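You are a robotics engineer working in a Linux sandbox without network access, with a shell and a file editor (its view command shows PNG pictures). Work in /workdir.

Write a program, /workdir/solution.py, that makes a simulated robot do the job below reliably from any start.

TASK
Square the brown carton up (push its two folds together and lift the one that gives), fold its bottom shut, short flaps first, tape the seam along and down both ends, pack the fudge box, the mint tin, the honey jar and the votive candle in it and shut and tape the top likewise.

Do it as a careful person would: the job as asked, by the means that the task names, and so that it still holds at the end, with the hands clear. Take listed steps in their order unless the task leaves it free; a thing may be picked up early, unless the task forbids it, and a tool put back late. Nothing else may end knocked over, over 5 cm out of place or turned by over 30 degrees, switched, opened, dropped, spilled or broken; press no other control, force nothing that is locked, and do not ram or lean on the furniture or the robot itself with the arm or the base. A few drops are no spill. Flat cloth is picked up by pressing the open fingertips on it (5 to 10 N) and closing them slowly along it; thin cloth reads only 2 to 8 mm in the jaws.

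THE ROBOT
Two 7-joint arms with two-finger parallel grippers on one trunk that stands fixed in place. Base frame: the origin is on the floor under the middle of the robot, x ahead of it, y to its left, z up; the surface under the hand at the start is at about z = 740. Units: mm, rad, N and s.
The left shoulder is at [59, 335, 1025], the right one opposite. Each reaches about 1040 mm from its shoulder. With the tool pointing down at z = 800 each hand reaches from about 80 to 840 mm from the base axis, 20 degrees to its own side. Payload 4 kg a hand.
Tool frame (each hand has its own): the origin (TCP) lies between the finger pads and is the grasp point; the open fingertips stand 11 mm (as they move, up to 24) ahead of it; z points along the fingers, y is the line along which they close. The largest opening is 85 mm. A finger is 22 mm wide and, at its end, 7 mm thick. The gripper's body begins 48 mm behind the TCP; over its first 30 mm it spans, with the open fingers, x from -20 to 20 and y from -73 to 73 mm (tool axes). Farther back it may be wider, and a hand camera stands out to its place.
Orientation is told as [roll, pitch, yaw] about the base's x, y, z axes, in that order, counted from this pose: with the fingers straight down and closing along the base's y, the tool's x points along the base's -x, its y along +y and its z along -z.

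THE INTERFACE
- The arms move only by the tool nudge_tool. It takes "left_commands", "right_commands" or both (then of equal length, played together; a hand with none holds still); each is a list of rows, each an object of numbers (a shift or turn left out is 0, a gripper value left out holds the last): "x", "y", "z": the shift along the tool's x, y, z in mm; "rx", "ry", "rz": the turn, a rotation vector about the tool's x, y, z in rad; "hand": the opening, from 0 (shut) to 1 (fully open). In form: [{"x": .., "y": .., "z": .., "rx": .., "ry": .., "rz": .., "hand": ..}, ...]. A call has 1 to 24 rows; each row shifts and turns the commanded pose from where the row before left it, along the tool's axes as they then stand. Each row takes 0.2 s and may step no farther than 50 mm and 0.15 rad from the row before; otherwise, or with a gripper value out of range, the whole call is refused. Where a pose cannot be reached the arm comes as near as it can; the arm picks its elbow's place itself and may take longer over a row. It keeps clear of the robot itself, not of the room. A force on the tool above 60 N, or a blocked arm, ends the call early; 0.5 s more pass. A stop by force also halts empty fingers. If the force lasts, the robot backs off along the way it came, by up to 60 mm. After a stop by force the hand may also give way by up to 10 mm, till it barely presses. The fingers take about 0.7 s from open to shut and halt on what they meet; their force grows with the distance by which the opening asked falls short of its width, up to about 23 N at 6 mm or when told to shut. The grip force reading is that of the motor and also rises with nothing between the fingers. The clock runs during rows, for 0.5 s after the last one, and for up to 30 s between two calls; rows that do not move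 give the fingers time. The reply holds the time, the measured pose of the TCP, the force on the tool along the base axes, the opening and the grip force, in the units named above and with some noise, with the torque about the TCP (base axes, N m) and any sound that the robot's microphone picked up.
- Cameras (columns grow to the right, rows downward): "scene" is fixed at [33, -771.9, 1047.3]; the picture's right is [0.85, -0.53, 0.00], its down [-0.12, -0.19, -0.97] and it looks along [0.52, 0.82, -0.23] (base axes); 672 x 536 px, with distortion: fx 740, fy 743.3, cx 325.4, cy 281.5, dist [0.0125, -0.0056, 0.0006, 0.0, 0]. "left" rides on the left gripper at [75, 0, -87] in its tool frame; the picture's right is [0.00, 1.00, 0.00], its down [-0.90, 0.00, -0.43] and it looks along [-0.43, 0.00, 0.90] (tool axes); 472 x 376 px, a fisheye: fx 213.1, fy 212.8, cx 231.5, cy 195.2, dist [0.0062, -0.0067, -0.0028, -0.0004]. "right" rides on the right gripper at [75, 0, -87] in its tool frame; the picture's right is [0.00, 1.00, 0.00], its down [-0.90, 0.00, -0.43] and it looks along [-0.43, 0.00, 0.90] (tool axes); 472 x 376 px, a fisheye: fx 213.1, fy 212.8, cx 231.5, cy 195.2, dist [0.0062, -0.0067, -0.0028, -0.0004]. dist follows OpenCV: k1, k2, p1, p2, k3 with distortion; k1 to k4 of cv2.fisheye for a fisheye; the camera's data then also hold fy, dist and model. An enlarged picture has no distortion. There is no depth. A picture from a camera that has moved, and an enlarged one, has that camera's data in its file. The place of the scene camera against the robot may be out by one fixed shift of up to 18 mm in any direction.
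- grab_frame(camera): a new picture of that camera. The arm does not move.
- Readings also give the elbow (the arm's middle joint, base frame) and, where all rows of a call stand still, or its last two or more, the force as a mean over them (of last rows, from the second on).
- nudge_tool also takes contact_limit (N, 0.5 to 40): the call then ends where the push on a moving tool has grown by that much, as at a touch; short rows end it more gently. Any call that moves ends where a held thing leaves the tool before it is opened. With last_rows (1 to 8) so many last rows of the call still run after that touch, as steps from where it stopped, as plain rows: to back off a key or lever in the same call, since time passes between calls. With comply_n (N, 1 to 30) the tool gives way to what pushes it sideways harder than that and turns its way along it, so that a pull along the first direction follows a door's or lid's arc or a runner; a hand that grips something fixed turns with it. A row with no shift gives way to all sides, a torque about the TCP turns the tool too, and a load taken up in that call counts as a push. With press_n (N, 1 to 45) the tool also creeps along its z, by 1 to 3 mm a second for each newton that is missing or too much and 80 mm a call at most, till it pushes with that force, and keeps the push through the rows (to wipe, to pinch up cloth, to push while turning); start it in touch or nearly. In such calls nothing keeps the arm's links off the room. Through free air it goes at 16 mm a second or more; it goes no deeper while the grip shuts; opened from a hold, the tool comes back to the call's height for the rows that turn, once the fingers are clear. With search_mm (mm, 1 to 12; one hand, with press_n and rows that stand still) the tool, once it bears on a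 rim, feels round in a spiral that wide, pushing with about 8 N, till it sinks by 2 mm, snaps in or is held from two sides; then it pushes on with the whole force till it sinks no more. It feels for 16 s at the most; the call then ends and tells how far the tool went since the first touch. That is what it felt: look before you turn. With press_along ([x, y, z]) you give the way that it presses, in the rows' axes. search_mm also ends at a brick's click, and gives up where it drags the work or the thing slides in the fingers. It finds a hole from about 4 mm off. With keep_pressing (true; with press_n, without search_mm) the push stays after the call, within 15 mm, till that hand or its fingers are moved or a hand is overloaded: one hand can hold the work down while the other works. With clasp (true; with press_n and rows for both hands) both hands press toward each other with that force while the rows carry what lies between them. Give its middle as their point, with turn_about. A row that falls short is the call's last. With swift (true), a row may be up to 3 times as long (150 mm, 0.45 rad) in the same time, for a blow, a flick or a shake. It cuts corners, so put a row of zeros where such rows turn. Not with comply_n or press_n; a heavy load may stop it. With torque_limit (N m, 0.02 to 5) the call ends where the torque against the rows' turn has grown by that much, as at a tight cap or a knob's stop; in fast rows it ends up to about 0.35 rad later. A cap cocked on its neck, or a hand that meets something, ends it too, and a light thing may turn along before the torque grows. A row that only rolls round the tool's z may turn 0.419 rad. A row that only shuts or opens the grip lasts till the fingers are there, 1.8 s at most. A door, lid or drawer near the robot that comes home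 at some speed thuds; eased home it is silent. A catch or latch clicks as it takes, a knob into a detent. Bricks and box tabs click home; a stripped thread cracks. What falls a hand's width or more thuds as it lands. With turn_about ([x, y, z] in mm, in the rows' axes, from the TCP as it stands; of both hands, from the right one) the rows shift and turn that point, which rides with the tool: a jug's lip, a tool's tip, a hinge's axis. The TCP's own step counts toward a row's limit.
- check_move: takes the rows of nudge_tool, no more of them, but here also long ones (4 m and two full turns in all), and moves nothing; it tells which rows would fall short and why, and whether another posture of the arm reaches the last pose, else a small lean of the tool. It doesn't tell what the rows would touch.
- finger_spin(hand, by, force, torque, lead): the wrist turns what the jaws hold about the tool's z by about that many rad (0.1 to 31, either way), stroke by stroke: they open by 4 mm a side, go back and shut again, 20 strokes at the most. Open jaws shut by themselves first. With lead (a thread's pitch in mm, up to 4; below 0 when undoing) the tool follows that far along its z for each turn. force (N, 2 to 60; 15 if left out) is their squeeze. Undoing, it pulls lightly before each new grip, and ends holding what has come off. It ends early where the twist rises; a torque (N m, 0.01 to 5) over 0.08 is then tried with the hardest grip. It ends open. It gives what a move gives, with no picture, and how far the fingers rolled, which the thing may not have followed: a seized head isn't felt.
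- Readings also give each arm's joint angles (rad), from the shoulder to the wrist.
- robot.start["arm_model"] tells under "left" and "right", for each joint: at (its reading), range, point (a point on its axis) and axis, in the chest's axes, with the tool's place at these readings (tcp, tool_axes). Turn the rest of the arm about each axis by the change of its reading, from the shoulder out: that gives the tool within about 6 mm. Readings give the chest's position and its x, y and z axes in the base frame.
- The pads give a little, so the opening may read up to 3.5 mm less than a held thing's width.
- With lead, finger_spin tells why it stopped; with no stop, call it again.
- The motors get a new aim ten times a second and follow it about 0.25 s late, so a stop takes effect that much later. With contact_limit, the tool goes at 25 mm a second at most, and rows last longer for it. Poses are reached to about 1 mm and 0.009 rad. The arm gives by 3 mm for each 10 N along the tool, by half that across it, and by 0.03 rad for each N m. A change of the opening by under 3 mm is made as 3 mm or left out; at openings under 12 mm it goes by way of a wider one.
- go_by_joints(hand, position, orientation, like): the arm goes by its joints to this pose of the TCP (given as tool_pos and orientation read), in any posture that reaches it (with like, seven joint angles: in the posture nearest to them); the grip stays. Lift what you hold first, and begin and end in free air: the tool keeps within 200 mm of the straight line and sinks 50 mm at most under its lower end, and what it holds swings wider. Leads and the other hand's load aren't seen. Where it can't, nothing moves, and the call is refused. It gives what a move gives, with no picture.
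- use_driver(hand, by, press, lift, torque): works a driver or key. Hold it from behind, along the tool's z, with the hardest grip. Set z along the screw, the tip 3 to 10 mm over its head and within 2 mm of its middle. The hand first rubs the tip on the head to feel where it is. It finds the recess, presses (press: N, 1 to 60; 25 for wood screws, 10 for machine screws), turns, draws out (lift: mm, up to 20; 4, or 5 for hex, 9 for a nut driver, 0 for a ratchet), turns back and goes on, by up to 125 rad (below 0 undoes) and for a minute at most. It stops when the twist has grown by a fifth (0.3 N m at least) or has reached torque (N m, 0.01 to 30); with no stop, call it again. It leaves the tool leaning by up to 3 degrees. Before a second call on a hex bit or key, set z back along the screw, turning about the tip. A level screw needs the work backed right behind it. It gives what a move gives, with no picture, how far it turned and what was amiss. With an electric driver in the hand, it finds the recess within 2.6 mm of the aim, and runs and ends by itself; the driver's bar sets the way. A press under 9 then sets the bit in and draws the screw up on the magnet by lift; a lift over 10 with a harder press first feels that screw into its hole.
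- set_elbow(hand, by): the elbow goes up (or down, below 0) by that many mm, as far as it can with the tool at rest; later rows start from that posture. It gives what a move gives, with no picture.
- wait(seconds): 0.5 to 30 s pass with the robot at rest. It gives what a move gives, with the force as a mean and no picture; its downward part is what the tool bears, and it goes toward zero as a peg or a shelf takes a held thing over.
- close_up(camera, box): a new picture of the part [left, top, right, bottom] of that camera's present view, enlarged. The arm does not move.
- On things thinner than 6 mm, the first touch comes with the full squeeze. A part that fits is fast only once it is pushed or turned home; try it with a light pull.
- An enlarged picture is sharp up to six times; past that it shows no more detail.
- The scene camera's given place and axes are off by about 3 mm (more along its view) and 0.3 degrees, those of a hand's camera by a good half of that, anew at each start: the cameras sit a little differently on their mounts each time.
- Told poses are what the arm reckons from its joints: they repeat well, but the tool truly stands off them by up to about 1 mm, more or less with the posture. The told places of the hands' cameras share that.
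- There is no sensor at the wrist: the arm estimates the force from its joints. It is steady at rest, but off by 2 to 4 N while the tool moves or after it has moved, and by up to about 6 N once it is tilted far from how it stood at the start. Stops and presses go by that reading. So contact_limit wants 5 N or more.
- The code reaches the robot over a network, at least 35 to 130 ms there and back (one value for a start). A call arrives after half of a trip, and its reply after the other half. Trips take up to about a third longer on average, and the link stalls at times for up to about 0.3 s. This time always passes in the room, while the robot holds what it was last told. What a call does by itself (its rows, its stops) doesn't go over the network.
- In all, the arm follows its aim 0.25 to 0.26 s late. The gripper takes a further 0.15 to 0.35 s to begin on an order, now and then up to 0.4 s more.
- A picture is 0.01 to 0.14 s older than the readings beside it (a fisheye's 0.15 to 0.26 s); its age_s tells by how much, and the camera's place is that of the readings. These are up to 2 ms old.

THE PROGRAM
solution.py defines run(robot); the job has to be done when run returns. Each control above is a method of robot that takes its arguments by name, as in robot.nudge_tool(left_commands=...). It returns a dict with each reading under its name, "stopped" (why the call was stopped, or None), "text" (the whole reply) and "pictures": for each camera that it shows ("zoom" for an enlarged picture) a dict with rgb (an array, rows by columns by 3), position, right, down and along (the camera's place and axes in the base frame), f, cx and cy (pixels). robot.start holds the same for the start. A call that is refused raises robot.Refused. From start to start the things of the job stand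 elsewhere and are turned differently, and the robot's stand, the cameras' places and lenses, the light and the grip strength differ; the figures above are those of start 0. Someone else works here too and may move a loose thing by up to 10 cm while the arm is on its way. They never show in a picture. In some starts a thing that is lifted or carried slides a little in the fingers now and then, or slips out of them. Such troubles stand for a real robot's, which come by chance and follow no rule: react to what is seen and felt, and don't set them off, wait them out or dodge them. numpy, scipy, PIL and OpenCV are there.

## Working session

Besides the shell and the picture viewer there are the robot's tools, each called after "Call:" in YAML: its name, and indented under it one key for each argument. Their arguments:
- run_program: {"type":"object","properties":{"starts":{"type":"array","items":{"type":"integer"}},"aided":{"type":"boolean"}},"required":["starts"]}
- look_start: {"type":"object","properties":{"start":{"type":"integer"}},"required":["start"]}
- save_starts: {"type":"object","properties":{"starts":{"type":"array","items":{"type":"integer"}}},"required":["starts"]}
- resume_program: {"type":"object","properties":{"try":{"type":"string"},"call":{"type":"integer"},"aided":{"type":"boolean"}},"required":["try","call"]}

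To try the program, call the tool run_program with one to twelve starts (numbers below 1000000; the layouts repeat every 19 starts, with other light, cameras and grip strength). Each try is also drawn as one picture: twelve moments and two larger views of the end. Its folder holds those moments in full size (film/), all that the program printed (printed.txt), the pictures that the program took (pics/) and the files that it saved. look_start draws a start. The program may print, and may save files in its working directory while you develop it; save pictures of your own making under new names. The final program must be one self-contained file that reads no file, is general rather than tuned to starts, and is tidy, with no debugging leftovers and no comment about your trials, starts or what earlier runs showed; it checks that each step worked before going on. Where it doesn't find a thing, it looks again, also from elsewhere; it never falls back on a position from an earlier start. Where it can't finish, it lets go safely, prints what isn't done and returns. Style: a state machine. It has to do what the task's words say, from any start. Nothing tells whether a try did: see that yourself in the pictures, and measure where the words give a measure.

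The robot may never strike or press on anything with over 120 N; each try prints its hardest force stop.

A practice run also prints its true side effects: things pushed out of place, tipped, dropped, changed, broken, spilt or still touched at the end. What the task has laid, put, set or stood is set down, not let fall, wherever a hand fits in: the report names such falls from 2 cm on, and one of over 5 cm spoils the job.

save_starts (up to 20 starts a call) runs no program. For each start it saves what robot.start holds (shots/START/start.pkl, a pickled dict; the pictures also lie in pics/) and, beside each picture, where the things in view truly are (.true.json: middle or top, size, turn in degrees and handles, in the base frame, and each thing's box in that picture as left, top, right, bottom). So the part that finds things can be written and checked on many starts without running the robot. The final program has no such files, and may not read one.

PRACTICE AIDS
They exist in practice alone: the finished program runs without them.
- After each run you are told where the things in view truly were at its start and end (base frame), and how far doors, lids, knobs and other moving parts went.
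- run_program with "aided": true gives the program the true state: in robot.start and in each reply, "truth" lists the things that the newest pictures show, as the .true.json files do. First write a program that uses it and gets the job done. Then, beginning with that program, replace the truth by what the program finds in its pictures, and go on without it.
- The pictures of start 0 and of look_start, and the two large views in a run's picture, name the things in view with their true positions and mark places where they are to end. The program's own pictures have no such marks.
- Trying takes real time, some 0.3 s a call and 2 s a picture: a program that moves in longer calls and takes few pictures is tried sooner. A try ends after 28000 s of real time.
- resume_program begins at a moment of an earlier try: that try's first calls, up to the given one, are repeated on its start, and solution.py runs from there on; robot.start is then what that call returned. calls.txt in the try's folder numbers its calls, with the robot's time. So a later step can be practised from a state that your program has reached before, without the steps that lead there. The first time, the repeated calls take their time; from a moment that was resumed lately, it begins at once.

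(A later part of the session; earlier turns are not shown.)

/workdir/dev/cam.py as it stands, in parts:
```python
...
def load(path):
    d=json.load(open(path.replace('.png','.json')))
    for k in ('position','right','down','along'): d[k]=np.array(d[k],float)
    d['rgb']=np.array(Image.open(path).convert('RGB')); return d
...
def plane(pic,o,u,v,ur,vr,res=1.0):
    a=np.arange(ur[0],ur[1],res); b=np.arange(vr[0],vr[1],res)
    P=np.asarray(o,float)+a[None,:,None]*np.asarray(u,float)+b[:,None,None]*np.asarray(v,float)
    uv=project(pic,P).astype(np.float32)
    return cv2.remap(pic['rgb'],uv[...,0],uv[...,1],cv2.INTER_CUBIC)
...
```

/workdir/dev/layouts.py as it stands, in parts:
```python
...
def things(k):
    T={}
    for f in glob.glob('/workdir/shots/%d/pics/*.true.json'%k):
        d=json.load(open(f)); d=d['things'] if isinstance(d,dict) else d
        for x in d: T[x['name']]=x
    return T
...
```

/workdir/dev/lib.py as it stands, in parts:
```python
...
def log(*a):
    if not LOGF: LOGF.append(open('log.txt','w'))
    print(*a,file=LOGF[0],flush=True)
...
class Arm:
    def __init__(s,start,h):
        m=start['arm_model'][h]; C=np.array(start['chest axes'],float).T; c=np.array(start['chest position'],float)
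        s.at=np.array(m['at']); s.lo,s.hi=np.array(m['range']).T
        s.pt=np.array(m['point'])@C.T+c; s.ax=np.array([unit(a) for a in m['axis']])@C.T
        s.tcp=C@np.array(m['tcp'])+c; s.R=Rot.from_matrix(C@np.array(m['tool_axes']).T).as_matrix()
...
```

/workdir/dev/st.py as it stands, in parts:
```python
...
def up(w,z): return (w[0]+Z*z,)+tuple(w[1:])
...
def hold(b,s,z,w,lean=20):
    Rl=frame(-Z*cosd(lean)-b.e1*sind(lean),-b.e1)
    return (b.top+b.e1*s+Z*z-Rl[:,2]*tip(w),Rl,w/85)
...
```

View /workdir/pics/m.png

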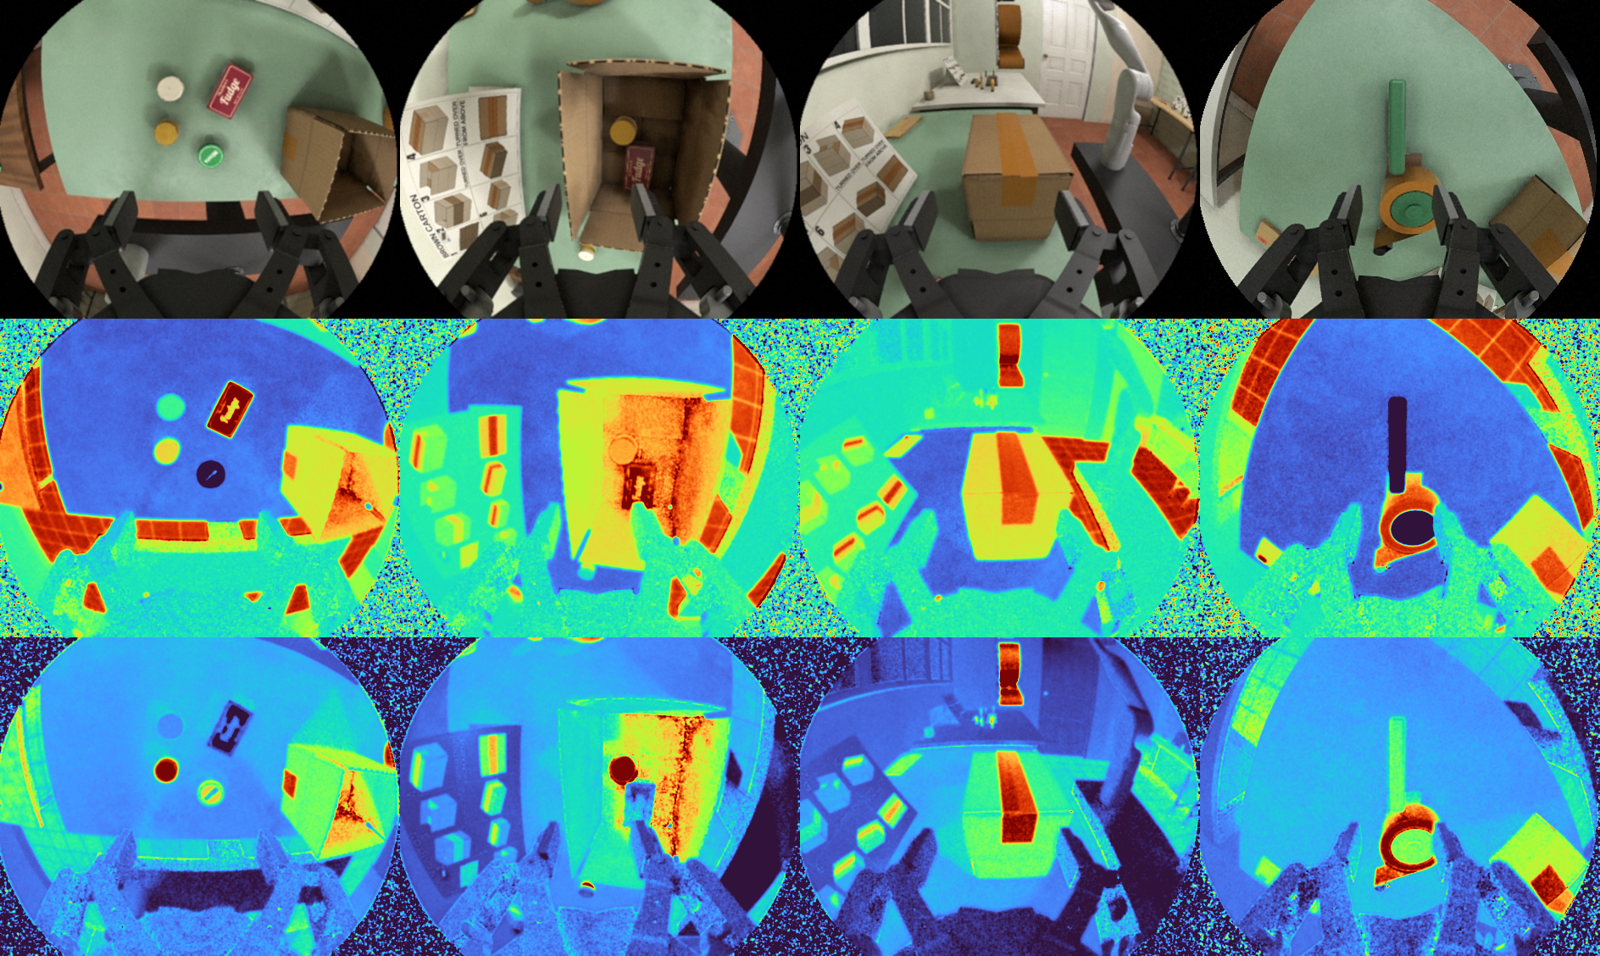

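```bash
mkdir -p /workdir/src; cd /workdir/src; cat > a_base.py <<'EOF'
"""Square up a flat carton, tape its bottom, pack four goods into it and tape its top.

Lengths are in mm, angles in degrees and forces in N. A waypoint is (position, orientation)
or (position, orientation, opening). The job is the state machine in class Job.
"""
import math
from collections import Counter, namedtuple

import cv2
import numpy as np
from scipy.spatial import ConvexHull
from scipy.spatial.transform import Rotation

X, Y, Z = np.eye(3)
HANDS = ("left", "right")
SIDE = {"left": 1, "right": -1}
TABLE = 740.0
FULL_OPENING = 85.0
CAMERA_OUT, CAMERA_BACK = 75.0, 87.0
WRIST_BACK, WRIST_REACH = 309.0, 705.0

BOARD = 3.5
FLAP = 75.0
HALF_LENGTH, HALF_WIDTH, HALF_TUBE = 113.5, 78.5, 125.5
FLAT_HALF_LENGTH, FLAT_THICKNESS = 186.0, 12.0
TOP = {"bottom": TABLE + 180.0, "top": TABLE + 106.0}

GUN_LEVEL = TABLE + 29.0
GUN_GRIP = np.array([-70.0, -17.0, 7.0])
GUN_ROLL = np.array([35.0, 7.5, 0.0])
GUN_ROLLER = np.array([141.0, -50.0, 0.0])
GUN_HANG = (-59.0, 17.5, 60.5, 45.4)

# The slot is (across, along) in the carton; tilt and lean keep the hand clear of the walls.
Good = namedtuple("Good", "name length width height slot tilt lean")
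GOODS = (
    Good("fudge box", 92.0, 50.0, 30.0, (-27.0, 14.0), -15.0, 0.0),
    Good("mint tin", None, 52.0, 25.0, (0.0, -66.0), 0.0, 14.0),
    Good("honey jar", None, 44.0, 42.0, (32.0, 26.0), 17.0, 0.0),
    Good("votive candle", None, 44.0, 39.0, (32.0, -26.0), 17.0, 0.0),
)

# A colour is a stretch in (log R/G, log G/B) relative to the table's, a radius about it,
# and a range of log brightness.
COLOURS = {
    "table": ((0.0, 0.0), (0.02, 0.02), 0.10, (-1.6, 1.0)),
    "card": ((0.36, 0.12), (0.54, 0.55), 0.14, (-2.0, 1.0)),
    "tape": ((0.54, 0.58), (0.64, 0.90), 0.20, (-1.6, 1.0)),
    "handle": ((-0.28, 0.15), (-0.42, 0.24), 0.16, (-1.6, 0.3)),
    "rubber": ((0.15, -0.20), (0.20, -0.05), 0.25, (-4.0, -0.8)),
    "paper": ((0.16, -0.16), (0.22, -0.07), 0.12, (-0.4, 1.0)),
    "fudge box": ((0.45, -0.10), (1.30, -0.18), 0.18, (-2.0, 0.5)),
    "mint tin": ((-0.35, 0.22), (-1.20, 0.58), 0.22, (-1.0, 0.6)),
    "honey jar": ((0.36, 0.65), (0.44, 1.00), 0.20, (-1.4, 0.6)),
    "votive candle": ((0.17, -0.14), (0.23, -0.03), 0.12, (-0.1, 1.0)),
}


class Setback(Exception):
    """A step did not work; resume names the state that may put it right."""

    def __init__(self, why, resume=None):
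        super().__init__(why)
        self.resume = resume


# ---------------------------------------------------------------- geometry

def vec(*values):
    return np.array(values, float)


def norm(v):
    return float(np.linalg.norm(v))


def unit(v):
    return np.asarray(v, float) / np.linalg.norm(v, axis=-1, keepdims=True)


def sin(degrees):
    return math.sin(math.radians(degrees))


def cos(degrees):
    return math.cos(math.radians(degrees))


def wrap(degrees, period=360.0):
    return (degrees + period / 2) % period - period / 2


def heading(degrees):
    return vec(cos(degrees), sin(degrees), 0)


def turn(axis, degrees):
    return cv2.Rodrigues(unit(axis) * math.radians(degrees))[0]


def frame(z, x):
    """The tool's axes with the fingers along z and the camera towards x."""
    z = unit(z)
    x = unit(x - z * (x @ z))
    return np.column_stack([x, np.cross(z, x), z])


def finger_length(opening):
    """How far the fingertips stand ahead of the TCP."""
    return math.sqrt(56.8 ** 2 - (37.06 - (FULL_OPENING - opening) / 2) ** 2) - 32.04


def tip_at(point, axes, opening=0.0):
    """The waypoint that has the fingertips at the point."""
    return point - axes[:, 2] * finger_length(opening), axes, opening


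def raised(waypoint, height):
    return (waypoint[0] + Z * height, *waypoint[1:])


def lack(value, wanted):
    return np.maximum(0.0, wanted - value)


class Place:
    """A spot on the table, with the axes n (at the yaw) and t (to the left of n)."""

    def __init__(self, x, y, yaw=0.0):
        self.x, self.y, self.yaw = float(x), float(y), float(yaw)
        self.n, self.t = heading(yaw), heading(yaw + 90)
        self.foot = vec(x, y, 0)

    @property
    def values(self):
        return self.x, self.y, self.yaw

    def at(self, n, t, z):
        return self.foot + self.n * n + self.t * t + Z * z

    def world(self, points):
        return self.foot + np.asarray(points, float) @ np.array([self.n, self.t, Z])

    def local(self, points):
        return (points - self.foot) @ np.column_stack([self.n, self.t, Z])

    def towards(self, other, share):
        return Place(*(a + (b - a) * share for a, b in zip(self.values, other.values)))

    def distance(self, other):
        return norm(self.foot - other.foot)


# ---------------------------------------------------------------- shapes
# A shape is a function of (x, y, yaw, ...) that gives convex parts as (points, colour).

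def slab(ns, ts, zs):
    return np.array([(n, t, z) for n in ns for t in ts for z in zs], float)


def block(half_n, half_t, z0, z1):
    return slab((-half_n, half_n), (-half_t, half_t), (z0, z1))


def drum(centre, radius, z0, z1):
    return np.array([centre + heading(a) * radius + Z * z
                     for a in range(0, 360, 10) for z in (z0, z1)])


def flat_shape(x, y, yaw):
    points = block(HALF_TUBE, FLAT_HALF_LENGTH, TABLE, TABLE + FLAT_THICKNESS)
    return [(Place(x, y, yaw).world(points), "card")]


def tube_shape(x, y, yaw, height=2 * HALF_WIDTH):
    return [(Place(x, y, yaw).world(block(HALF_TUBE, HALF_LENGTH, TABLE, TABLE + height)), "card")]


def open_shape(end):
    """The standing carton with all four upper flaps up."""
    rim = TOP[end] + FLAP - BOARD

    def shape(x, y, yaw, skew=0.0):
        points = np.vstack([block(HALF_WIDTH, HALF_LENGTH, TABLE, TOP[end] - 2 * BOARD),
                            block(HALF_WIDTH, HALF_LENGTH - 6, rim, rim),
                            block(HALF_WIDTH - 6, HALF_LENGTH, rim - BOARD, rim - BOARD)])
        points[:, 1] += points[:, 0] * sin(skew)
        return [(Place(x, y, yaw).world(points), "card")]
    return shape


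def roof_shape(end):
    """The standing carton with its short flaps down and its long flaps at two angles."""
    hinge = TOP[end] - BOARD

    def shape(x, y, yaw, far=90.0, near=90.0):
        parts = [block(HALF_WIDTH, HALF_LENGTH, TABLE, hinge - 1)]
        for side, angle in ((1, far), (-1, near)):
            parts.append(np.array([
                (side * (HALF_WIDTH - BOARD - r * sin(angle) + d * cos(angle)), t,
                 hinge + r * cos(angle) + d * sin(angle))
                for r in (0, FLAP) for d in (0, BOARD) for t in (3.5 - HALF_LENGTH, HALF_LENGTH - 3.5)]))
        return [(Place(x, y, yaw).world(part), "card") for part in parts]
    return shape


def good_shape(good):
    if good.length:
        points = block(good.length / 2, good.width / 2, TABLE, TABLE + good.height)
    else:
        points = drum(0 * X, good.width / 2, TABLE, TABLE + good.height)
    return lambda x, y, yaw=0.0: [(Place(x, y, yaw).world(points), "not table")]


GUN_PARTS = ((drum(GUN_ROLL, 55, -24, 24), "tape"),
             (slab((-153, -22), (-28, -6), (-16, 16)), "handle"),
             (drum(GUN_ROLLER, 12, -27, 27), "rubber"))


def gun_shape(x, y, yaw):
    return [(Place(x, y, yaw).world(points + Z * GUN_LEVEL), colour) for points, colour in GUN_PARTS]


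def gun_axes(droop):
    """The hanging gun's axes in the tool's frame."""
    return np.column_stack([vec(-cos(droop), 0, sin(droop)), Y, vec(-sin(droop), 0, -cos(droop))])


def held_gun_shape(position, axes):
    """The gun in a hand, as a function of its middle in the tool's frame and its droop."""
    def shape(x, y, z, droop):
        return [(position + (points @ gun_axes(droop).T + vec(x, y, z)) @ axes.T, colour)
                for points, colour in GUN_PARTS]
    return shape


def leaflet_shape(x, y, yaw):
    points = np.vstack([slab((0, 192), (-210, 210), (TABLE,)), slab((136,), (-210, 210), (TABLE + 266,))])
    return [(Place(x, y, yaw).world(points), "paper")]


def hand_balls(opening):
    """Balls (x, y, z, radius) in the tool's frame that hold the hand and its wrist."""
    half, end = opening / 2, finger_length(opening)
    balls = [(0, 0, -90, 45), (0, 0, -140, 45), (0, 0, -200, 48), (0, 0, -260, 50), (0, 0, -309, 55),
             (78, 0, -90, 22), (-42, 0, -110, 22)]
    for s in (1, -1):
        balls += [(0, s * (half + 3), end - 11, 11), (0, s * (half + 6), end - 30, 13),
                  (0, s * (half * 0.6 + 22), -40, 18), (0, s * (41 + half * 0.3), -72, 20),
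                  (60, s * 25, -165, 25)]
    return np.array(balls, float)


class Obstacles:
    """Convex parts to keep a hand clear of."""

    def __init__(self, parts):
        self.faces = [ConvexHull(points).equations for points, _ in parts]

    def distance(self, points):
        return np.min([(points @ f[:, :3].T + f[:, 3]).max(axis=1) for f in self.faces], axis=0)

    def room(self, position, axes, opening=0.0):
        balls = hand_balls(opening)
        return float((self.distance(position + balls[:, :3] @ axes.T) - balls[:, 3]).min())


EOF
cat > b_vision.py <<'EOF'
# ---------------------------------------------------------------- vision

def colour_ratios(rgb):
    logs = np.log(cv2.GaussianBlur(np.asarray(rgb, np.float32) + 2, (0, 0), 0.7))
    return np.dstack([logs[..., 0] - logs[..., 1], logs[..., 1] - logs[..., 2], logs[..., 1]])


def table_colour(rgb):
    """The ratios of the green table top, which fills much of the picture."""
    ratios = colour_ratios(rgb)
    green = (ratios[..., 0] < -0.05) & (ratios[..., 0] > -0.5) & (ratios[..., 2] > math.log(60))
    if green.mean() < 0.03:
        raise Setback("the table is not in view")
    return np.median(ratios[green], axis=0)


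class View:
    """A picture of a hand's fisheye camera, without the part that the hand itself hides."""

    def __init__(self, picture, reference, position, axes, opening):
        self.picture = picture
        self.eye = np.array(picture["position"], float)
        self.axes = np.column_stack([picture["right"], picture["down"], picture["along"]])
        self.ratios = colour_ratios(picture["rgb"]) - reference
        self.layers = {}
        rows, columns = np.indices(self.ratios.shape[:2])
        seen = (np.hypot(columns - picture["cx"], rows - picture["cy"]) < 1.07 * picture["f"])
        seen = seen.astype(np.uint8)
        half, end = opening / 2, finger_length(opening)
        for s in (1, -1):
            for points in (slab((-13, 13), (s * (half - 2), s * (half + 11)), (end + 2, end - 40)),
                           np.vstack([slab((-16, 18), (s * (half - 2), s * (half + 26)), (end - 36,)),
                                      slab((-22, 22), (0, s * 80), (-70,))])):
                self.hide(seen, position + points @ axes.T)
        self.hide(seen, position + slab((-22, 22), (-45, 45), (-45, -80)) @ axes.T)
        self.layers["seen"] = seen.astype(np.float32)

    def hide(self, seen, points):
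        cv2.fillConvexPoly(seen, cv2.convexHull(np.round(self.project(points)).astype(np.int32)), 0)

    def project(self, points):
        p, (k1, k2, k3, k4) = self.picture, self.picture["dist"][:4]
        local = (points - self.eye) @ self.axes
        radius = np.hypot(local[..., 0], local[..., 1]) + 1e-9
        angle = np.minimum(np.arctan2(radius, local[..., 2]), 1.5)
        a2 = angle * angle
        scale = angle * (1 + a2 * (k1 + a2 * (k2 + a2 * (k3 + a2 * k4)))) / radius
        return np.stack([p["cx"] + p["f"] * local[..., 0] * scale,
                         p["cy"] + p["fy"] * local[..., 1] * scale], axis=-1)

    def layer(self, colour):
        """How much each pixel is of that colour, from 0 to 1."""
        if colour.startswith("not "):
            return 1 - self.layer(colour[4:])
        if colour not in self.layers:
            start, end, radius, (darkest, brightest) = COLOURS[colour]
            offset, stretch = self.ratios[..., :2] - start, np.subtract(end, start)
            share = np.clip(offset @ stretch / (stretch @ stretch), 0, 1)
            distance = np.linalg.norm(offset - share[..., None] * stretch, axis=-1)
            light = np.minimum(self.ratios[..., 2] - darkest, brightest - self.ratios[..., 2])
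            like = np.minimum(0.5 + 1.5 * (1 - distance / radius), 0.5 + 2.5 * light)
            self.layers[colour] = np.clip(like, 0, 1).astype(np.float32)
        return self.layers[colour]

    def sample(self, colour, points):
        """The layer at a two-dimensional array of points."""
        pixels = self.project(points).astype(np.float32)
        return cv2.remap(self.layer(colour), pixels[..., 0], pixels[..., 1], cv2.INTER_LINEAR)

    def share(self, colour, points):
        """How much of what is seen of the points has that colour."""
        seen = self.sample("seen", points[None])
        return float((self.sample(colour, points[None]) * seen).sum() / max(seen.sum(), 0.5 * len(points)))


def level_grid(centre, half_x, half_y, z, step):
    xs, ys = (np.arange(-(half // step), half // step + 1) * step for half in (half_x, half_y))
    return vec(centre[0], centre[1], z) + xs[:, None, None] * X + ys[None, :, None] * Y


def outline_bands(half_n, half_t, inner, gap, outer):
    """A pattern: bands inside and outside a rectangle, or a circle where half_t is None."""
    def bands(n, t):
        depth = np.hypot(n, t) - half_n if half_t is None else np.maximum(abs(n) - half_n, abs(t) - half_t)
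        return (depth < 0) & (depth > -inner), (depth > gap) & (depth < gap + outer)
    return bands, math.hypot(half_n, half_t or 0) + 1.5 * (gap + outer)


def search(views, pattern, colours, z, near, reach, yaws=(0,), step=3.0):
    """The place at height z where the pattern's two areas best show the two colours."""
    bands, size = pattern
    grid = level_grid(near, reach + size, reach + size, z, step)
    allowed = np.abs(grid[..., :2] - near[:2]).max(axis=-1) <= reach
    window = level_grid((0, 0), size, size, 0, step)
    seen = [view.sample("seen", grid) for view in views]
    maps = [[view.sample(colour, grid) * mask for colour in colours] for view, mask in zip(views, seen)]
    best = (0.0, None)
    for yaw in yaws:
        kernels = [(band / band.sum()).astype(np.float32)
                   for band in bands(window @ heading(yaw), window @ heading(yaw + 90))]
        for mask, layers in zip(seen, maps):
            score = allowed.astype(np.float32)
            for kernel, layer in zip(kernels, layers):
                score *= cv2.filter2D(layer, -1, kernel) / (0.15 + 0.85 * np.maximum(
                    cv2.filter2D(mask, -1, kernel), 0.5))
            cell = np.unravel_index(score.argmax(), score.shape)
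            if score[cell] > best[0]:
                best = (float(score[cell]), Place(*grid[cell][:2], yaw))
    return best


def silhouette(view, parts, spacing=3.0):
    """For each part, its uncovered outline: corner pairs, shares between them and normals."""
    cones = []
    for points, _ in parts:
        rays = points - view.eye
        local = rays @ frame(rays.mean(axis=0), view.axes[:, 0])
        first = cv2.convexHull((1000 * local[:, :2] / local[:, 2:]).astype(np.float32),
                               returnPoints=False).ravel()
        second = np.roll(first, -1)
        normals = unit(np.cross(rays[first], rays[second]))
        cones.append((first, second, normals * -np.sign(normals @ rays.mean(axis=0))[:, None]))
    outlines = []
    for (points, _), (first, second, normals) in zip(parts, cones):
        lengths = np.linalg.norm(points[second] - points[first], axis=1)
        ends = np.cumsum(lengths)
        along = np.arange(spacing / 2, ends[-1], spacing)
        edge = np.searchsorted(ends, along)
        share = (1 - (ends[edge] - along) / lengths[edge])[:, None]
        beyond = points[first[edge]] * (1 - share) + points[second[edge]] * share + 4 * normals[edge]
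        bare = np.all([((beyond - view.eye) @ cone[2].T).max(axis=1) > 0 for cone in cones], axis=0)
        outlines.append((first[edge][bare], second[edge][bare], share[bare], normals[edge][bare]))
    return outlines


def edge_offsets(view, colour, points, normals, reach):
    """How far along each normal the colour ends, how clearly, and whether that is in view."""
    step = np.linalg.norm(points - view.eye, axis=1).mean() / view.picture["f"] / 2
    count, width = int(reach / step) + 2, 5
    offsets = np.arange(-count - width, count + width + 1) * step
    lines = points[:, None] + normals[:, None] * offsets[None, :, None]
    kernel = np.r_[np.ones(width), 0, -np.ones(width)][None].astype(np.float32) / width
    seen = cv2.erode(view.sample("seen", lines), np.ones((1, 2 * width + 1), np.uint8))[:, width:-width] > 0.99
    drop = cv2.filter2D(view.sample(colour, lines), -1, kernel)[:, width:-width] * seen
    offsets = offsets[width:-width]
    peak = (drop * (1 - 0.3 * np.abs(offsets) / offsets[-1])).argmax(axis=1)
    height = drop[np.arange(len(peak)), peak]
    weight = np.maximum(drop - 0.6 * height[:, None], 0) * (np.abs(offsets - offsets[peak, None]) <= 4 * step)
    return weight @ offsets / (weight.sum(axis=1) + 1e-9), height, seen[:, count]


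Fit = namedtuple("Fit", "values support doubt")


def fit(views, shape, values, spread, reaches=(14, 10, 6, 4, 3)):
    """Move a shape's outline onto the edges in the views.

    The support is the share of the visible outline that found its edge; the doubt tells for
    each value how loosely the edges fix it. spread is how far the values may be off.
    """
    start = np.array(values, float)
    values, prior = start.copy(), np.diag(1 / np.array(spread, float) ** 2)
    support, information = 0.0, prior
    for reach in reaches:
        parts = shape(*values)
        nudged = [shape(*(values + 0.1 * row)) for row in np.eye(len(values))]
        slopes, errors, found = [], [], []
        for view in views:
            for k, (first, second, share, normals) in enumerate(silhouette(view, parts)):
                if not len(first):
                    continue
                points, *moved = (p[k][0][first] * (1 - share) + p[k][0][second] * share
                                  for p in (parts, *nudged))
                error, height, seen = edge_offsets(view, parts[k][1], points, normals, reach)
                slopes.append(np.column_stack([((m - points) * normals).sum(axis=1) / 0.1 for m in moved])[seen])
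                errors.append(error[seen])
                found.append(height[seen] > 0.35)
        slopes, errors, found = np.vstack(slopes), np.hstack(errors), np.hstack(found)
        if found.sum() < 12:
            return Fit(values, 0.0, np.array(spread, float))
        change = np.zeros(len(values))
        for scale in (reach, reach / 2, reach / 3):
            weight = found / (1 + ((errors - slopes @ change) / scale) ** 2) / 4
            information = slopes.T @ (slopes * weight[:, None]) + prior
            change = np.linalg.solve(information, slopes.T @ (weight * errors) + prior @ (start - values))
        values = values + change
        support = float(np.mean(found & (np.abs(errors - slopes @ change) < 3)))
    return Fit(values, support, np.sqrt(np.diag(np.linalg.inv(information))))


def settle(views, shape, place, extra=(), extra_spread=(), least=0.5):
    """The fit of a thing on the table from a rough place on, or None if it does not hold."""
    if place is None:
        return None
    result = fit(views, shape, (*place.values, *extra), (30, 30, 15, *extra_spread))
    return result if result.support >= least and result.doubt[:2].max() < 2.5 else None


def find_carton(views, shape, half_n, half_t, z, near, reach, extra=(), extra_spread=()):
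    """The fit of the carton whose outline at height z has those half sizes."""
    score, place = search(views, outline_bands(half_n, half_t, 10, 2, 10), ("card", "not card"),
                          z, near, reach, range(-88, 90, 4), 4.0)
    return settle(views, shape, place if score > 0.3 else None, extra, extra_spread)


def find_good(views, good, near, reach):
    half = good.width / 2
    sizes, yaws = ((good.length / 2, half), range(-90, 90, 10)) if good.length else ((half, None), (0,))
    score, place = search(views, outline_bands(*sizes, 60, 5, 12), (good.name, "table"),
                          TABLE + good.height, near, reach, yaws)
    result = settle(views, good_shape(good), place if score > 0.25 else None, least=0.4)
    return result and Place(*result.values)


def find_gun(views, near, reach):
    """The gun's place, from the roll about its hub and the way that the handle points."""
    score, roll = search(views, outline_bands(36, None, 36, 4, 13), ("handle", "tape"),
                         GUN_LEVEL + 24, near, reach)
    if score < 0.3:
        return None
    handle = slab(np.arange(-145, -30, 5), (-22, -17, -12), (GUN_LEVEL + 16,))
    places = [Place(*Place(roll.x, roll.y, yaw).world(-GUN_ROLL)[:2], yaw) for yaw in range(-180, 180, 2)]
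    place = max(places, key=lambda p: sum(view.share("handle", p.world(handle)) for view in views))
    result = settle(views, gun_shape, place, least=0.4)
    return result and Place(*result.values)


def find_leaflet(views, near, reach):
    """The middle of the leaflet's white lower edge."""
    def bands(n, t):
        return ((n > 0) & (n < 10) & (abs(t) < 205),
                (n > -16) & (n < -4) & (abs(t) < 205) | (n > 0) & (n < 25) & (abs(abs(t) - 245) < 20))
    score, place = search(views, (bands, 280), ("paper", "not paper"), TABLE, near, reach,
                          np.arange(-30, 31, 2), 4.0)
    return place if score > 0.3 else None


def slot_side(views, flat):
    """1 if the slot between the upper flaps is nearer to the left fold, else -1."""
    def darkness(side):
        points = flat.world(slab(np.r_[-115:-60:4, 60:115:4], side * np.arange(28, 44), (TABLE + FLAT_THICKNESS,)))
        return sum(view.share("not card", points) for view in views)
    return 1 if darkness(1) >= darkness(-1) else -1


EOF
cat > /workdir/dev/tv.py <<'EOF'
import sys,pickle,time
sys.path.insert(0,'/workdir/dev')
exec(open('/workdir/src/a_base.py').read()+open('/workdir/src/b_vision.py').read())
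from layouts import things
from PIL import Image
np.set_printoptions(precision=1,suppress=True,linewidth=200)
def rpy(o): return Rotation.from_euler('xyz',o).as_matrix()@np.diag([-1.,1,-1])
def startviews(k):
    s=pickle.load(open('/workdir/shots/%d/start.pkl'%k,'rb'))
    return [View(s['pictures'][h],table_colour(s['pictures'][h]['rgb']),np.array(s[h+'_tool_pos']),rpy(s[h+'_orientation']),s[h+'_width']) for h in HANDS]
def draw(view,parts=(),scale=2):
    im=(view.picture['rgb']*(0.5+0.5*view.layers['seen'][...,None])).astype(np.uint8); im=cv2.resize(im,None,fx=scale,fy=scale,interpolation=cv2.INTER_CUBIC)
    for ps in parts:
        for (pts,_),(a,b,s,n) in zip(ps,silhouette(view,ps)):
            for u,v in view.project(pts[a]*(1-s)+pts[b]*s): cv2.circle(im,(int((u+.5)*scale),int((v+.5)*scale)),0,(255,0,255),1)
    return im
if __name__=='__main__':
    W=[]
    for k in range(19):
        V=startviews(k); T=things(k); t0=time.time(); out='%2d'%k; P=[]
        f=find_carton(V,flat_shape,HALF_TUBE,FLAT_HALF_LENGTH,752,vec(450,-150),300)
        c=T['brown carton']; o=Place(*c['centre'][:2],c['yaw']+90)
        if f: out+=' flat %s %.1f s%.2f side %d'%(o.local(vec(*f.values[:2],0))[:2]+[0,75],f.values[2]-o.yaw,f.support,slot_side(V,Place(*f.values))); P.append(flat_shape(*f.values))
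        g=find_gun(V,vec(480,-450),350)
        if g: P.append(gun_shape(*g.values))
        if 'green tape gun' in T and g: c=T['green tape gun']; o=Place(*c['centre'][:2],c['yaw']); out+=' gun %s %.1f'%(o.local(g.foot)[:2],g.yaw-o.yaw)
        else: out+=' gun@%s'%(g and np.array(g.values))
        l=find_leaflet(V,vec(680,-150),250)
        if l: P.append(leaflet_shape(*l.values))
        if 'leaflet' in T and l: c=T['leaflet']; o=Place(*c['centre'][:2],c['yaw']+90); out+=' leaf %s %.0f'%(o.local(l.foot)[:2],l.yaw-o.yaw)
        else: out+=' leaf@%s'%(l and np.array(l.values))
        for gd in GOODS:
            p=find_good(V,gd,vec(470,100),380); c=T[gd.name]
            out+=' %s %s'%(gd.name[0],p and (p.foot[:2]-c['centre'][:2]))
            if p: P.append(good_shape(gd)(*p.values))
        print(out,'%.1fs'%(time.time()-t0))
        if k in(2,9,13): W.append(np.hstack([draw(v,P,1.7) for v in V]))
    Image.fromarray(np.vstack(W[:2])).save('/workdir/pics/m.png')
EOF
python3 /workdir/dev/tv.py
```

```text
 0 flat [ 0.1 -3.4] 0.8 s0.65 side 1 gun@[ 527.1 -518.5   35.6] leaf@[728. -62.  -6.] f [-0.3 -1.6] m [-0.1  0.1] h [-0.9 -0.9] v [-0.9 -1. ] 3.8s
 1 flat [ 1.5 -4.7] 0.5 s0.61 side 1 gun@[ 422.6 -515.5    9.4] leaf@[ 668. -158.    0.] f [ 0.1 -1.7] m [ 1.7 -1.3] h [-1.7 -1. ] v [ 0.2 -1.7] 3.6s
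 2 flat [-1.8 -2.7] -0.1 s0.63 side 1 gun@None leaf@[ 708. -322.   14.] f [-1.5 -0.7] m [-0.1  3. ] h [-1.2 -2. ] v [-1.5 -1.3] 3.6s
 3 flat [ 1.3 -7. ] 0.7 s0.76 side 1 gun [ 1.5 -0.3] -1.0 leaf [-93.1   6.4] 1 f [-0.9 -1.3] m [ 0.5 -0.8] h [-0.3 -1.6] v [-2.5 -1.6] 3.7s
 4 flat [1.4 0.1] 1.1 s0.64 side 1 gun [-2.9  5.3] 1.4 leaf [-95.2   2.7] 0 f [-2.  -1.4] m [ 0.4 -1.1] h None v [0.5 0.4] 3.7s
 5 flat [-1.  -3.4] 0.5 s0.71 side 1 gun [ 3.6 -3.6] 0.1 leaf [-95.6 -12.6] 0 f [-1.  -0.9] m [ 0.5 -0.2] h [-0.2 -2.9] v [-1.  -2.5] 3.6s
 6 flat [-1. -5.] -0.1 s0.73 side 1 gun [-2.3 -3.3] 1.2 leaf [-95. -30.] 0 f [-0.8 -1.5] m [ 1.7 -2.7] h [-1.7 -2.5] v [-0.5 -0.4] 3.7s
 7 flat [-1.1 -6.6] 0.0 s0.72 side 1 gun@[ 557.  -677.2   29.5] leaf [-94.7 -17.7] 0 f [-3.4  1. ] m [-1.  -0.5] h [-3.1 -0.1] v [-3.1 -0.6] 4.0s
 8 flat [ 1.  -1.6] 0.4 s0.67 side 1 gun@[ 385.8 -493.6    6.7] leaf [-93.  -4.] 0 f [-0.  -0.5] m [0.9 2.4] h [ 0.9 -0.5] v [3.6 0.2] 3.6s
 9 flat [ 0.3 -1.3] -0.1 s0.64 side 1 gun@[ 527.8 -409.3   22.1] leaf@[ 712. -134.    0.] f [-0.1 -0.3] m [2.2 3.3] h [-1.6 -2. ] v [-0.2 -0.8] 3.6s
10 flat [-4.  -5.2] 0.0 s0.68 side 1 gun [-0.2 -3.2] -1.6 leaf@[752. -10.   4.] f [-8.5  0.8] m [-3.1 -0.7] h [-6.4 -1.7] v [-3.7 -0.3] 3.7s
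11 flat [ 0.2 -0.9] 0.3 s0.67 side 1 gun [ 1.1 -3.6] 1.8 leaf [-96.  10.] 0 f [ 2.5 -1.2] m [-0.1  0.8] h [-0.1 -0.3] v [-0.1 -0.7] 3.6s
12 flat [-2.5 -5. ] -0.2 s0.73 side 1 gun@[ 512.7 -523.5    7.6] leaf@[ 788. -282.    0.] f [-2.6 -2.8] m [ 0.4 -2.8] h [-1.1 -4.4] v [-1.7 -2.9] 3.8s
13 flat [-0.9 -2.1] 0.4 s0.74 side 1 gun [-1.  -4.3] 0.2 leaf [-93.5  -3. ] 0 f [-1.8  0.3] m [-1.7 -0.7] h [-1.4 -0.3] v [-0.8  0. ] 3.8s
14 flat [-2.5 -1.4] 0.3 s0.56 side 1 gun@[ 414.4 -567.3   -5.2] leaf [-90.1  -0.3] -1 f [-0.9 -3.8] m [-4.5 -2.2] h [-0.2 -1.8] v [-2.7 -1.4] 3.9s
15 flat [-2.6 -3.8] 0.1 s0.72 side 1 gun [-3.7 -6.4] -2.0 leaf [-95.2   7.9] -1 f [-1.8  0.3] m [-2.2 -0.4] h [-1.9 -0.9] v [-3.6 -1. ] 3.7s
16 flat [-1.3 -4. ] 0.6 s0.70 side 1 gun@None leaf [-98.   6.] 0 f [-2.5 -1.6] m [-5.3  0.2] h [-2.1  0. ] v [-2.1 -2. ] 3.6s
17 flat [-2.1 -5.1] -0.4 s0.62 side 1 gun [-1.8  3.2] 0.9 leaf [-93.5 -19.6] -1 f [-2.9 -1.7] m [-1.  -1.9] h [-1.9 -2.7] v [-2.3 -0.3] 3.6s
18 flat [-0.6 -1.8] 0.4 s0.80 side 1 gun [-0.7 -3.3] -0.8 leaf [-93. -14.] 0 f [0.8 0.5] m [-0.5  2.8] h [-1.2  0.4] v [-0.5  0.3] 3.7s
```

View /workdir/pics/m.png

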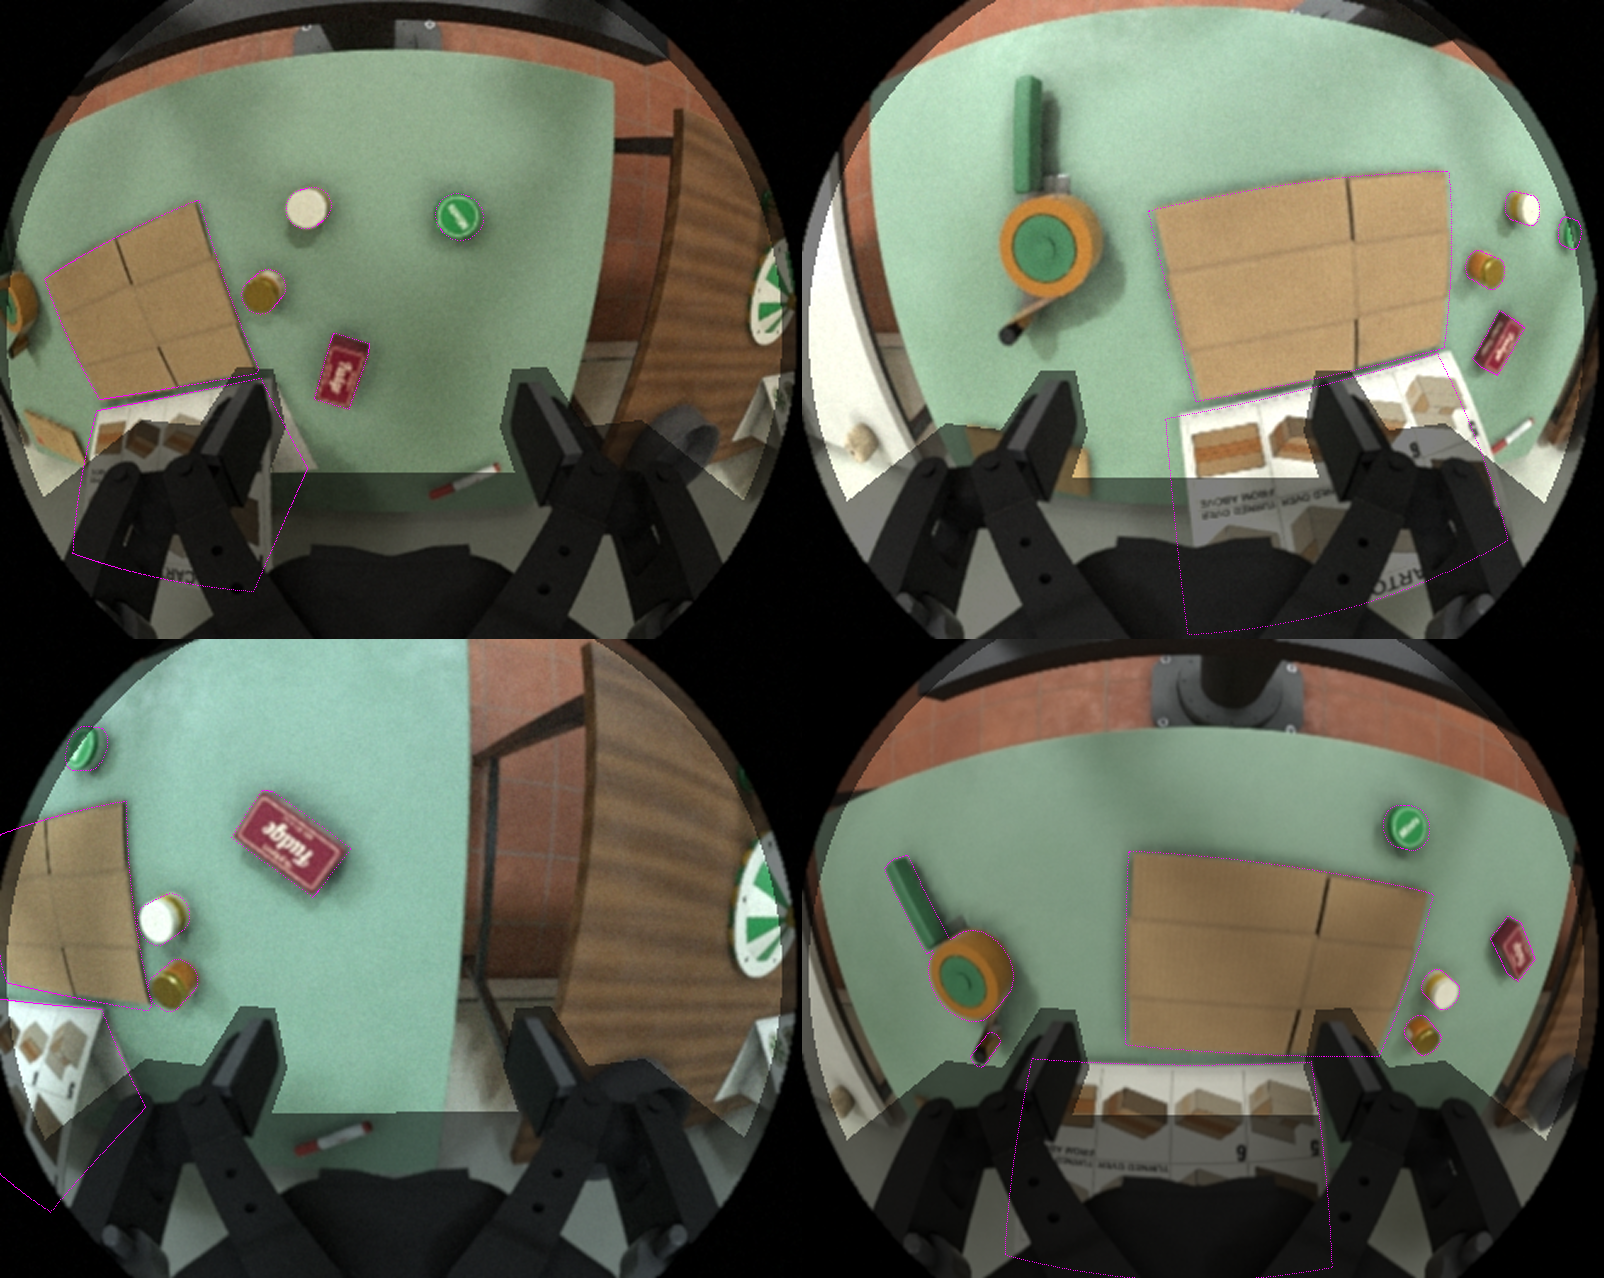

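```bash
cd /workdir/dev; cat > /tmp/t1.py <<'EOF'
from tv import *
import cam
for k in (2,16):
    V=startviews(k)
    print(search(V, outline_bands(36, None, 36, 4, 13), ("handle", "tape"),GUN_LEVEL + 24, vec(480,-450), 350)[0], find_gun(V[1:],vec(480,-450),350))
    c=things(k)['green tape gun']; o=Place(*c['centre'][:2],c['yaw']); v=V[1]
    print(v.project(o.at(35,7,793)), [v.ratios[int(p[1]),int(p[0])].round(2).tolist() for p in v.project(o.world([(35,25,793),(35,54,793),(-80,-17,785)]))])
R=[]
for k in range(19):
    V=startviews(k)[1:]; T=things(k); c=T['brown carton']; o=Place(*c['centre'][:2],c['yaw']+90)
    def sh(n0,n1,t0,t1,yaw): return [(Place(o.x,o.y,o.yaw+yaw).world(slab((n0,n1),(t0,t1),(740,751))),'card')]
    f=fit(V,sh,(-125,125,-260,110,0),(9,9,9,9,2)); R.append(np.r_[f.values,f.support*100])
print(np.median(R,0),np.std(R,0))
R=[]
for k in (3,4,5,6,10,11,13,15,17,18,2,16):
    V=startviews(k)[1:]; c=things(k)['green tape gun']; o=Place(*c['centre'][:2],c['yaw'])
    def sh(ru,rw,r,u0,w0,w1,pu,pw,pr):
        return [(o.world(p+Z*769),c) for p,c in((drum(vec(ru,rw,0),r,-24,24),'tape'),(slab((u0,-22),(w0,w1),(-16,16)),'handle'),(drum(vec(pu,pw,0),pr,-27,27),'rubber'))]
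    f=fit(V,sh,(35,7.5,55,-153,-28,-6,141,-50,12),[5]*9); R.append(np.r_[f.values,f.support*100]); print(k,R[-1],o.local(V[0].eye))
print(np.median(R,0),np.std(R,0))
W=[]
for k in (3,8,16,4):
    c=things(k)['brown carton']; o=Place(*c['centre'][:2],c['yaw']+90); p=cam.load('/workdir/shots/%d/pics/000_right.png'%k)
    W.append(cam.grid(cam.plane(p,o.at(0,0,751),o.t,o.n,(-290,140),(-140,140),.6),(-290,140),(-140,140),.6))
Image.fromarray(np.vstack([np.hstack(W[:2]),np.hstack(W[2:])])).save('/workdir/pics/m.png')
EOF
PYTHONPATH=. python3 /tmp/t1.py
```

```text
Traceback (most recent call last):
  File "/tmp/t1.py", line 1, in <module>
    from tv import *
  File "/workdir/dev/tv.py", line 3, in <module>
    exec(open('/workdir/src/a_base.py').read()+open('/workdir/src/b_vision.py').read())
    ~~~~^^^^^^^^^^^^^^^^^^^^^^^^^^^^^^^^^^^^^^^^^^^^^^^^^^^^^^^^^^^^^^^^^^^^^^^^^^^^^^^
  File "<string>", line 9, in <module>
ModuleNotFoundError: No module named 'cv2'
```

View /workdir/pics/m.png

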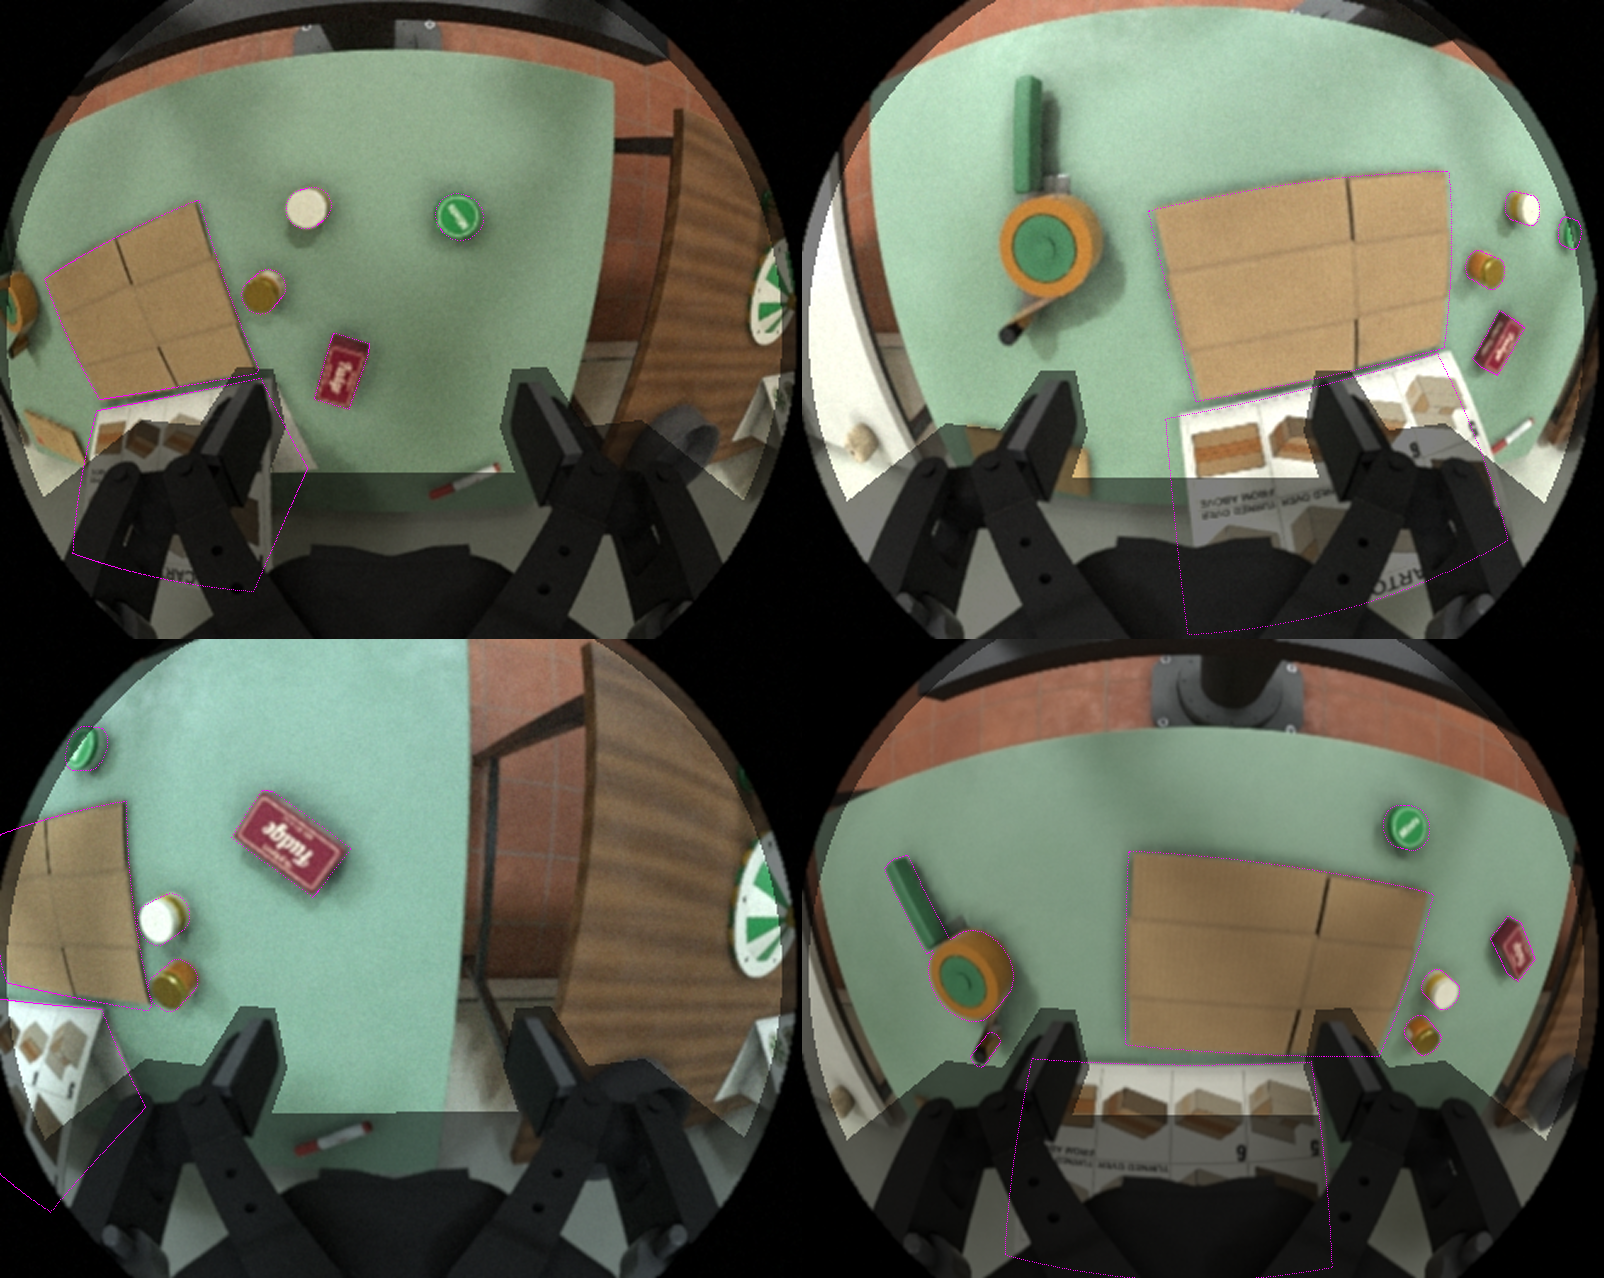

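```bash
cd /workdir/dev; cp /tmp/t1.py t1.py; python3 t1.py
```

```text
0.8469347357749939 None
[140.3 146.4] [[-0.36000001430511475, 0.2199999988079071, -0.49000000953674316], [0.5600000023841858, 0.6200000047683716, -0.3499999940395355], [-0.23999999463558197, 0.14000000059604645, -0.25]]
0.8978977799415588 <tv.Place object at 0x7fd8301f7050>
[ 86.8 125.9] [[-0.33000001311302185, 0.18000000715255737, -0.5400000214576721], [0.6100000143051147, 0.6800000071525574, -0.36000001430511475], [-0.20999999344348907, 0.10999999940395355, -0.2199999988079071]]
[-127.3  126.  -259.   103.6    0.1   89. ] [3.3 1.8 1.6 2.4 0.4 5.9]
3 [  37.4    8.9   50.5 -150.7  -23.5   -6.   139.6  -47.8    9.9   80.3] [-122.7  284.7 1156.4]
4 [  37.7   11.1   49.1 -144.6  -18.5   -4.1  137.   -40.5   12.2   71.6] [  13.1  242.7 1106.6]
5 [  40.6    5.4   51.7 -151.   -28.8  -11.5  141.6  -49.2   13.    83.4] [ -99.6  128.5 1155.5]
6 [  35.8    4.6   51.1 -151.6  -28.5  -11.7  138.1  -46.3   13.8   76.4] [  42.9  325.  1104. ]
10 [  34.2    8.3   50.6 -153.6  -26.5   -8.9  141.   -50.    12.    79.5] [-230.7  292.1 1132.3]
11 [  36.5    8.3   52.4 -153.   -13.7  -13.3  140.4  -51.    10.8   79.7] [  27.6   53.2 1090.7]
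13 [  34.8    6.    52.7 -153.5  -27.9  -11.   140.3  -53.4   10.6   80.1] [  51.7  111.1 1092.3]
15 [  33.7    6.1   50.7 -153.   -23.9   -8.5  137.4  -50.5   11.    70.5] [  79.   143.8 1060.1]
17 [  36.3   10.8   50.6 -149.7  -22.7   -5.5  138.   -46.    10.7   80.5] [  43.3  287.8 1125.5]
18 [  35.3    6.1   51.4 -152.1  -26.    -8.7  139.2  -51.8   10.7   76.6] [  20.7  228.1 1123.1]
2 [  36.8    6.4   49.6 -150.9  -25.1   -9.2  138.2  -48.9    9.9   68.8] [ -44.8  162.8 1144. ]
16 [  35.8    6.9   51.3 -151.4  -25.5  -10.2  139.7  -49.8   11.2   75.2] [  14.2  224.2 1069.7]
[  36.     6.7   50.9 -151.5  -25.3   -9.1  139.4  -49.5   10.9   78. ] [1.8 2.  1.  2.3 4.2 2.6 1.4 3.2 1.2 4.4]
```

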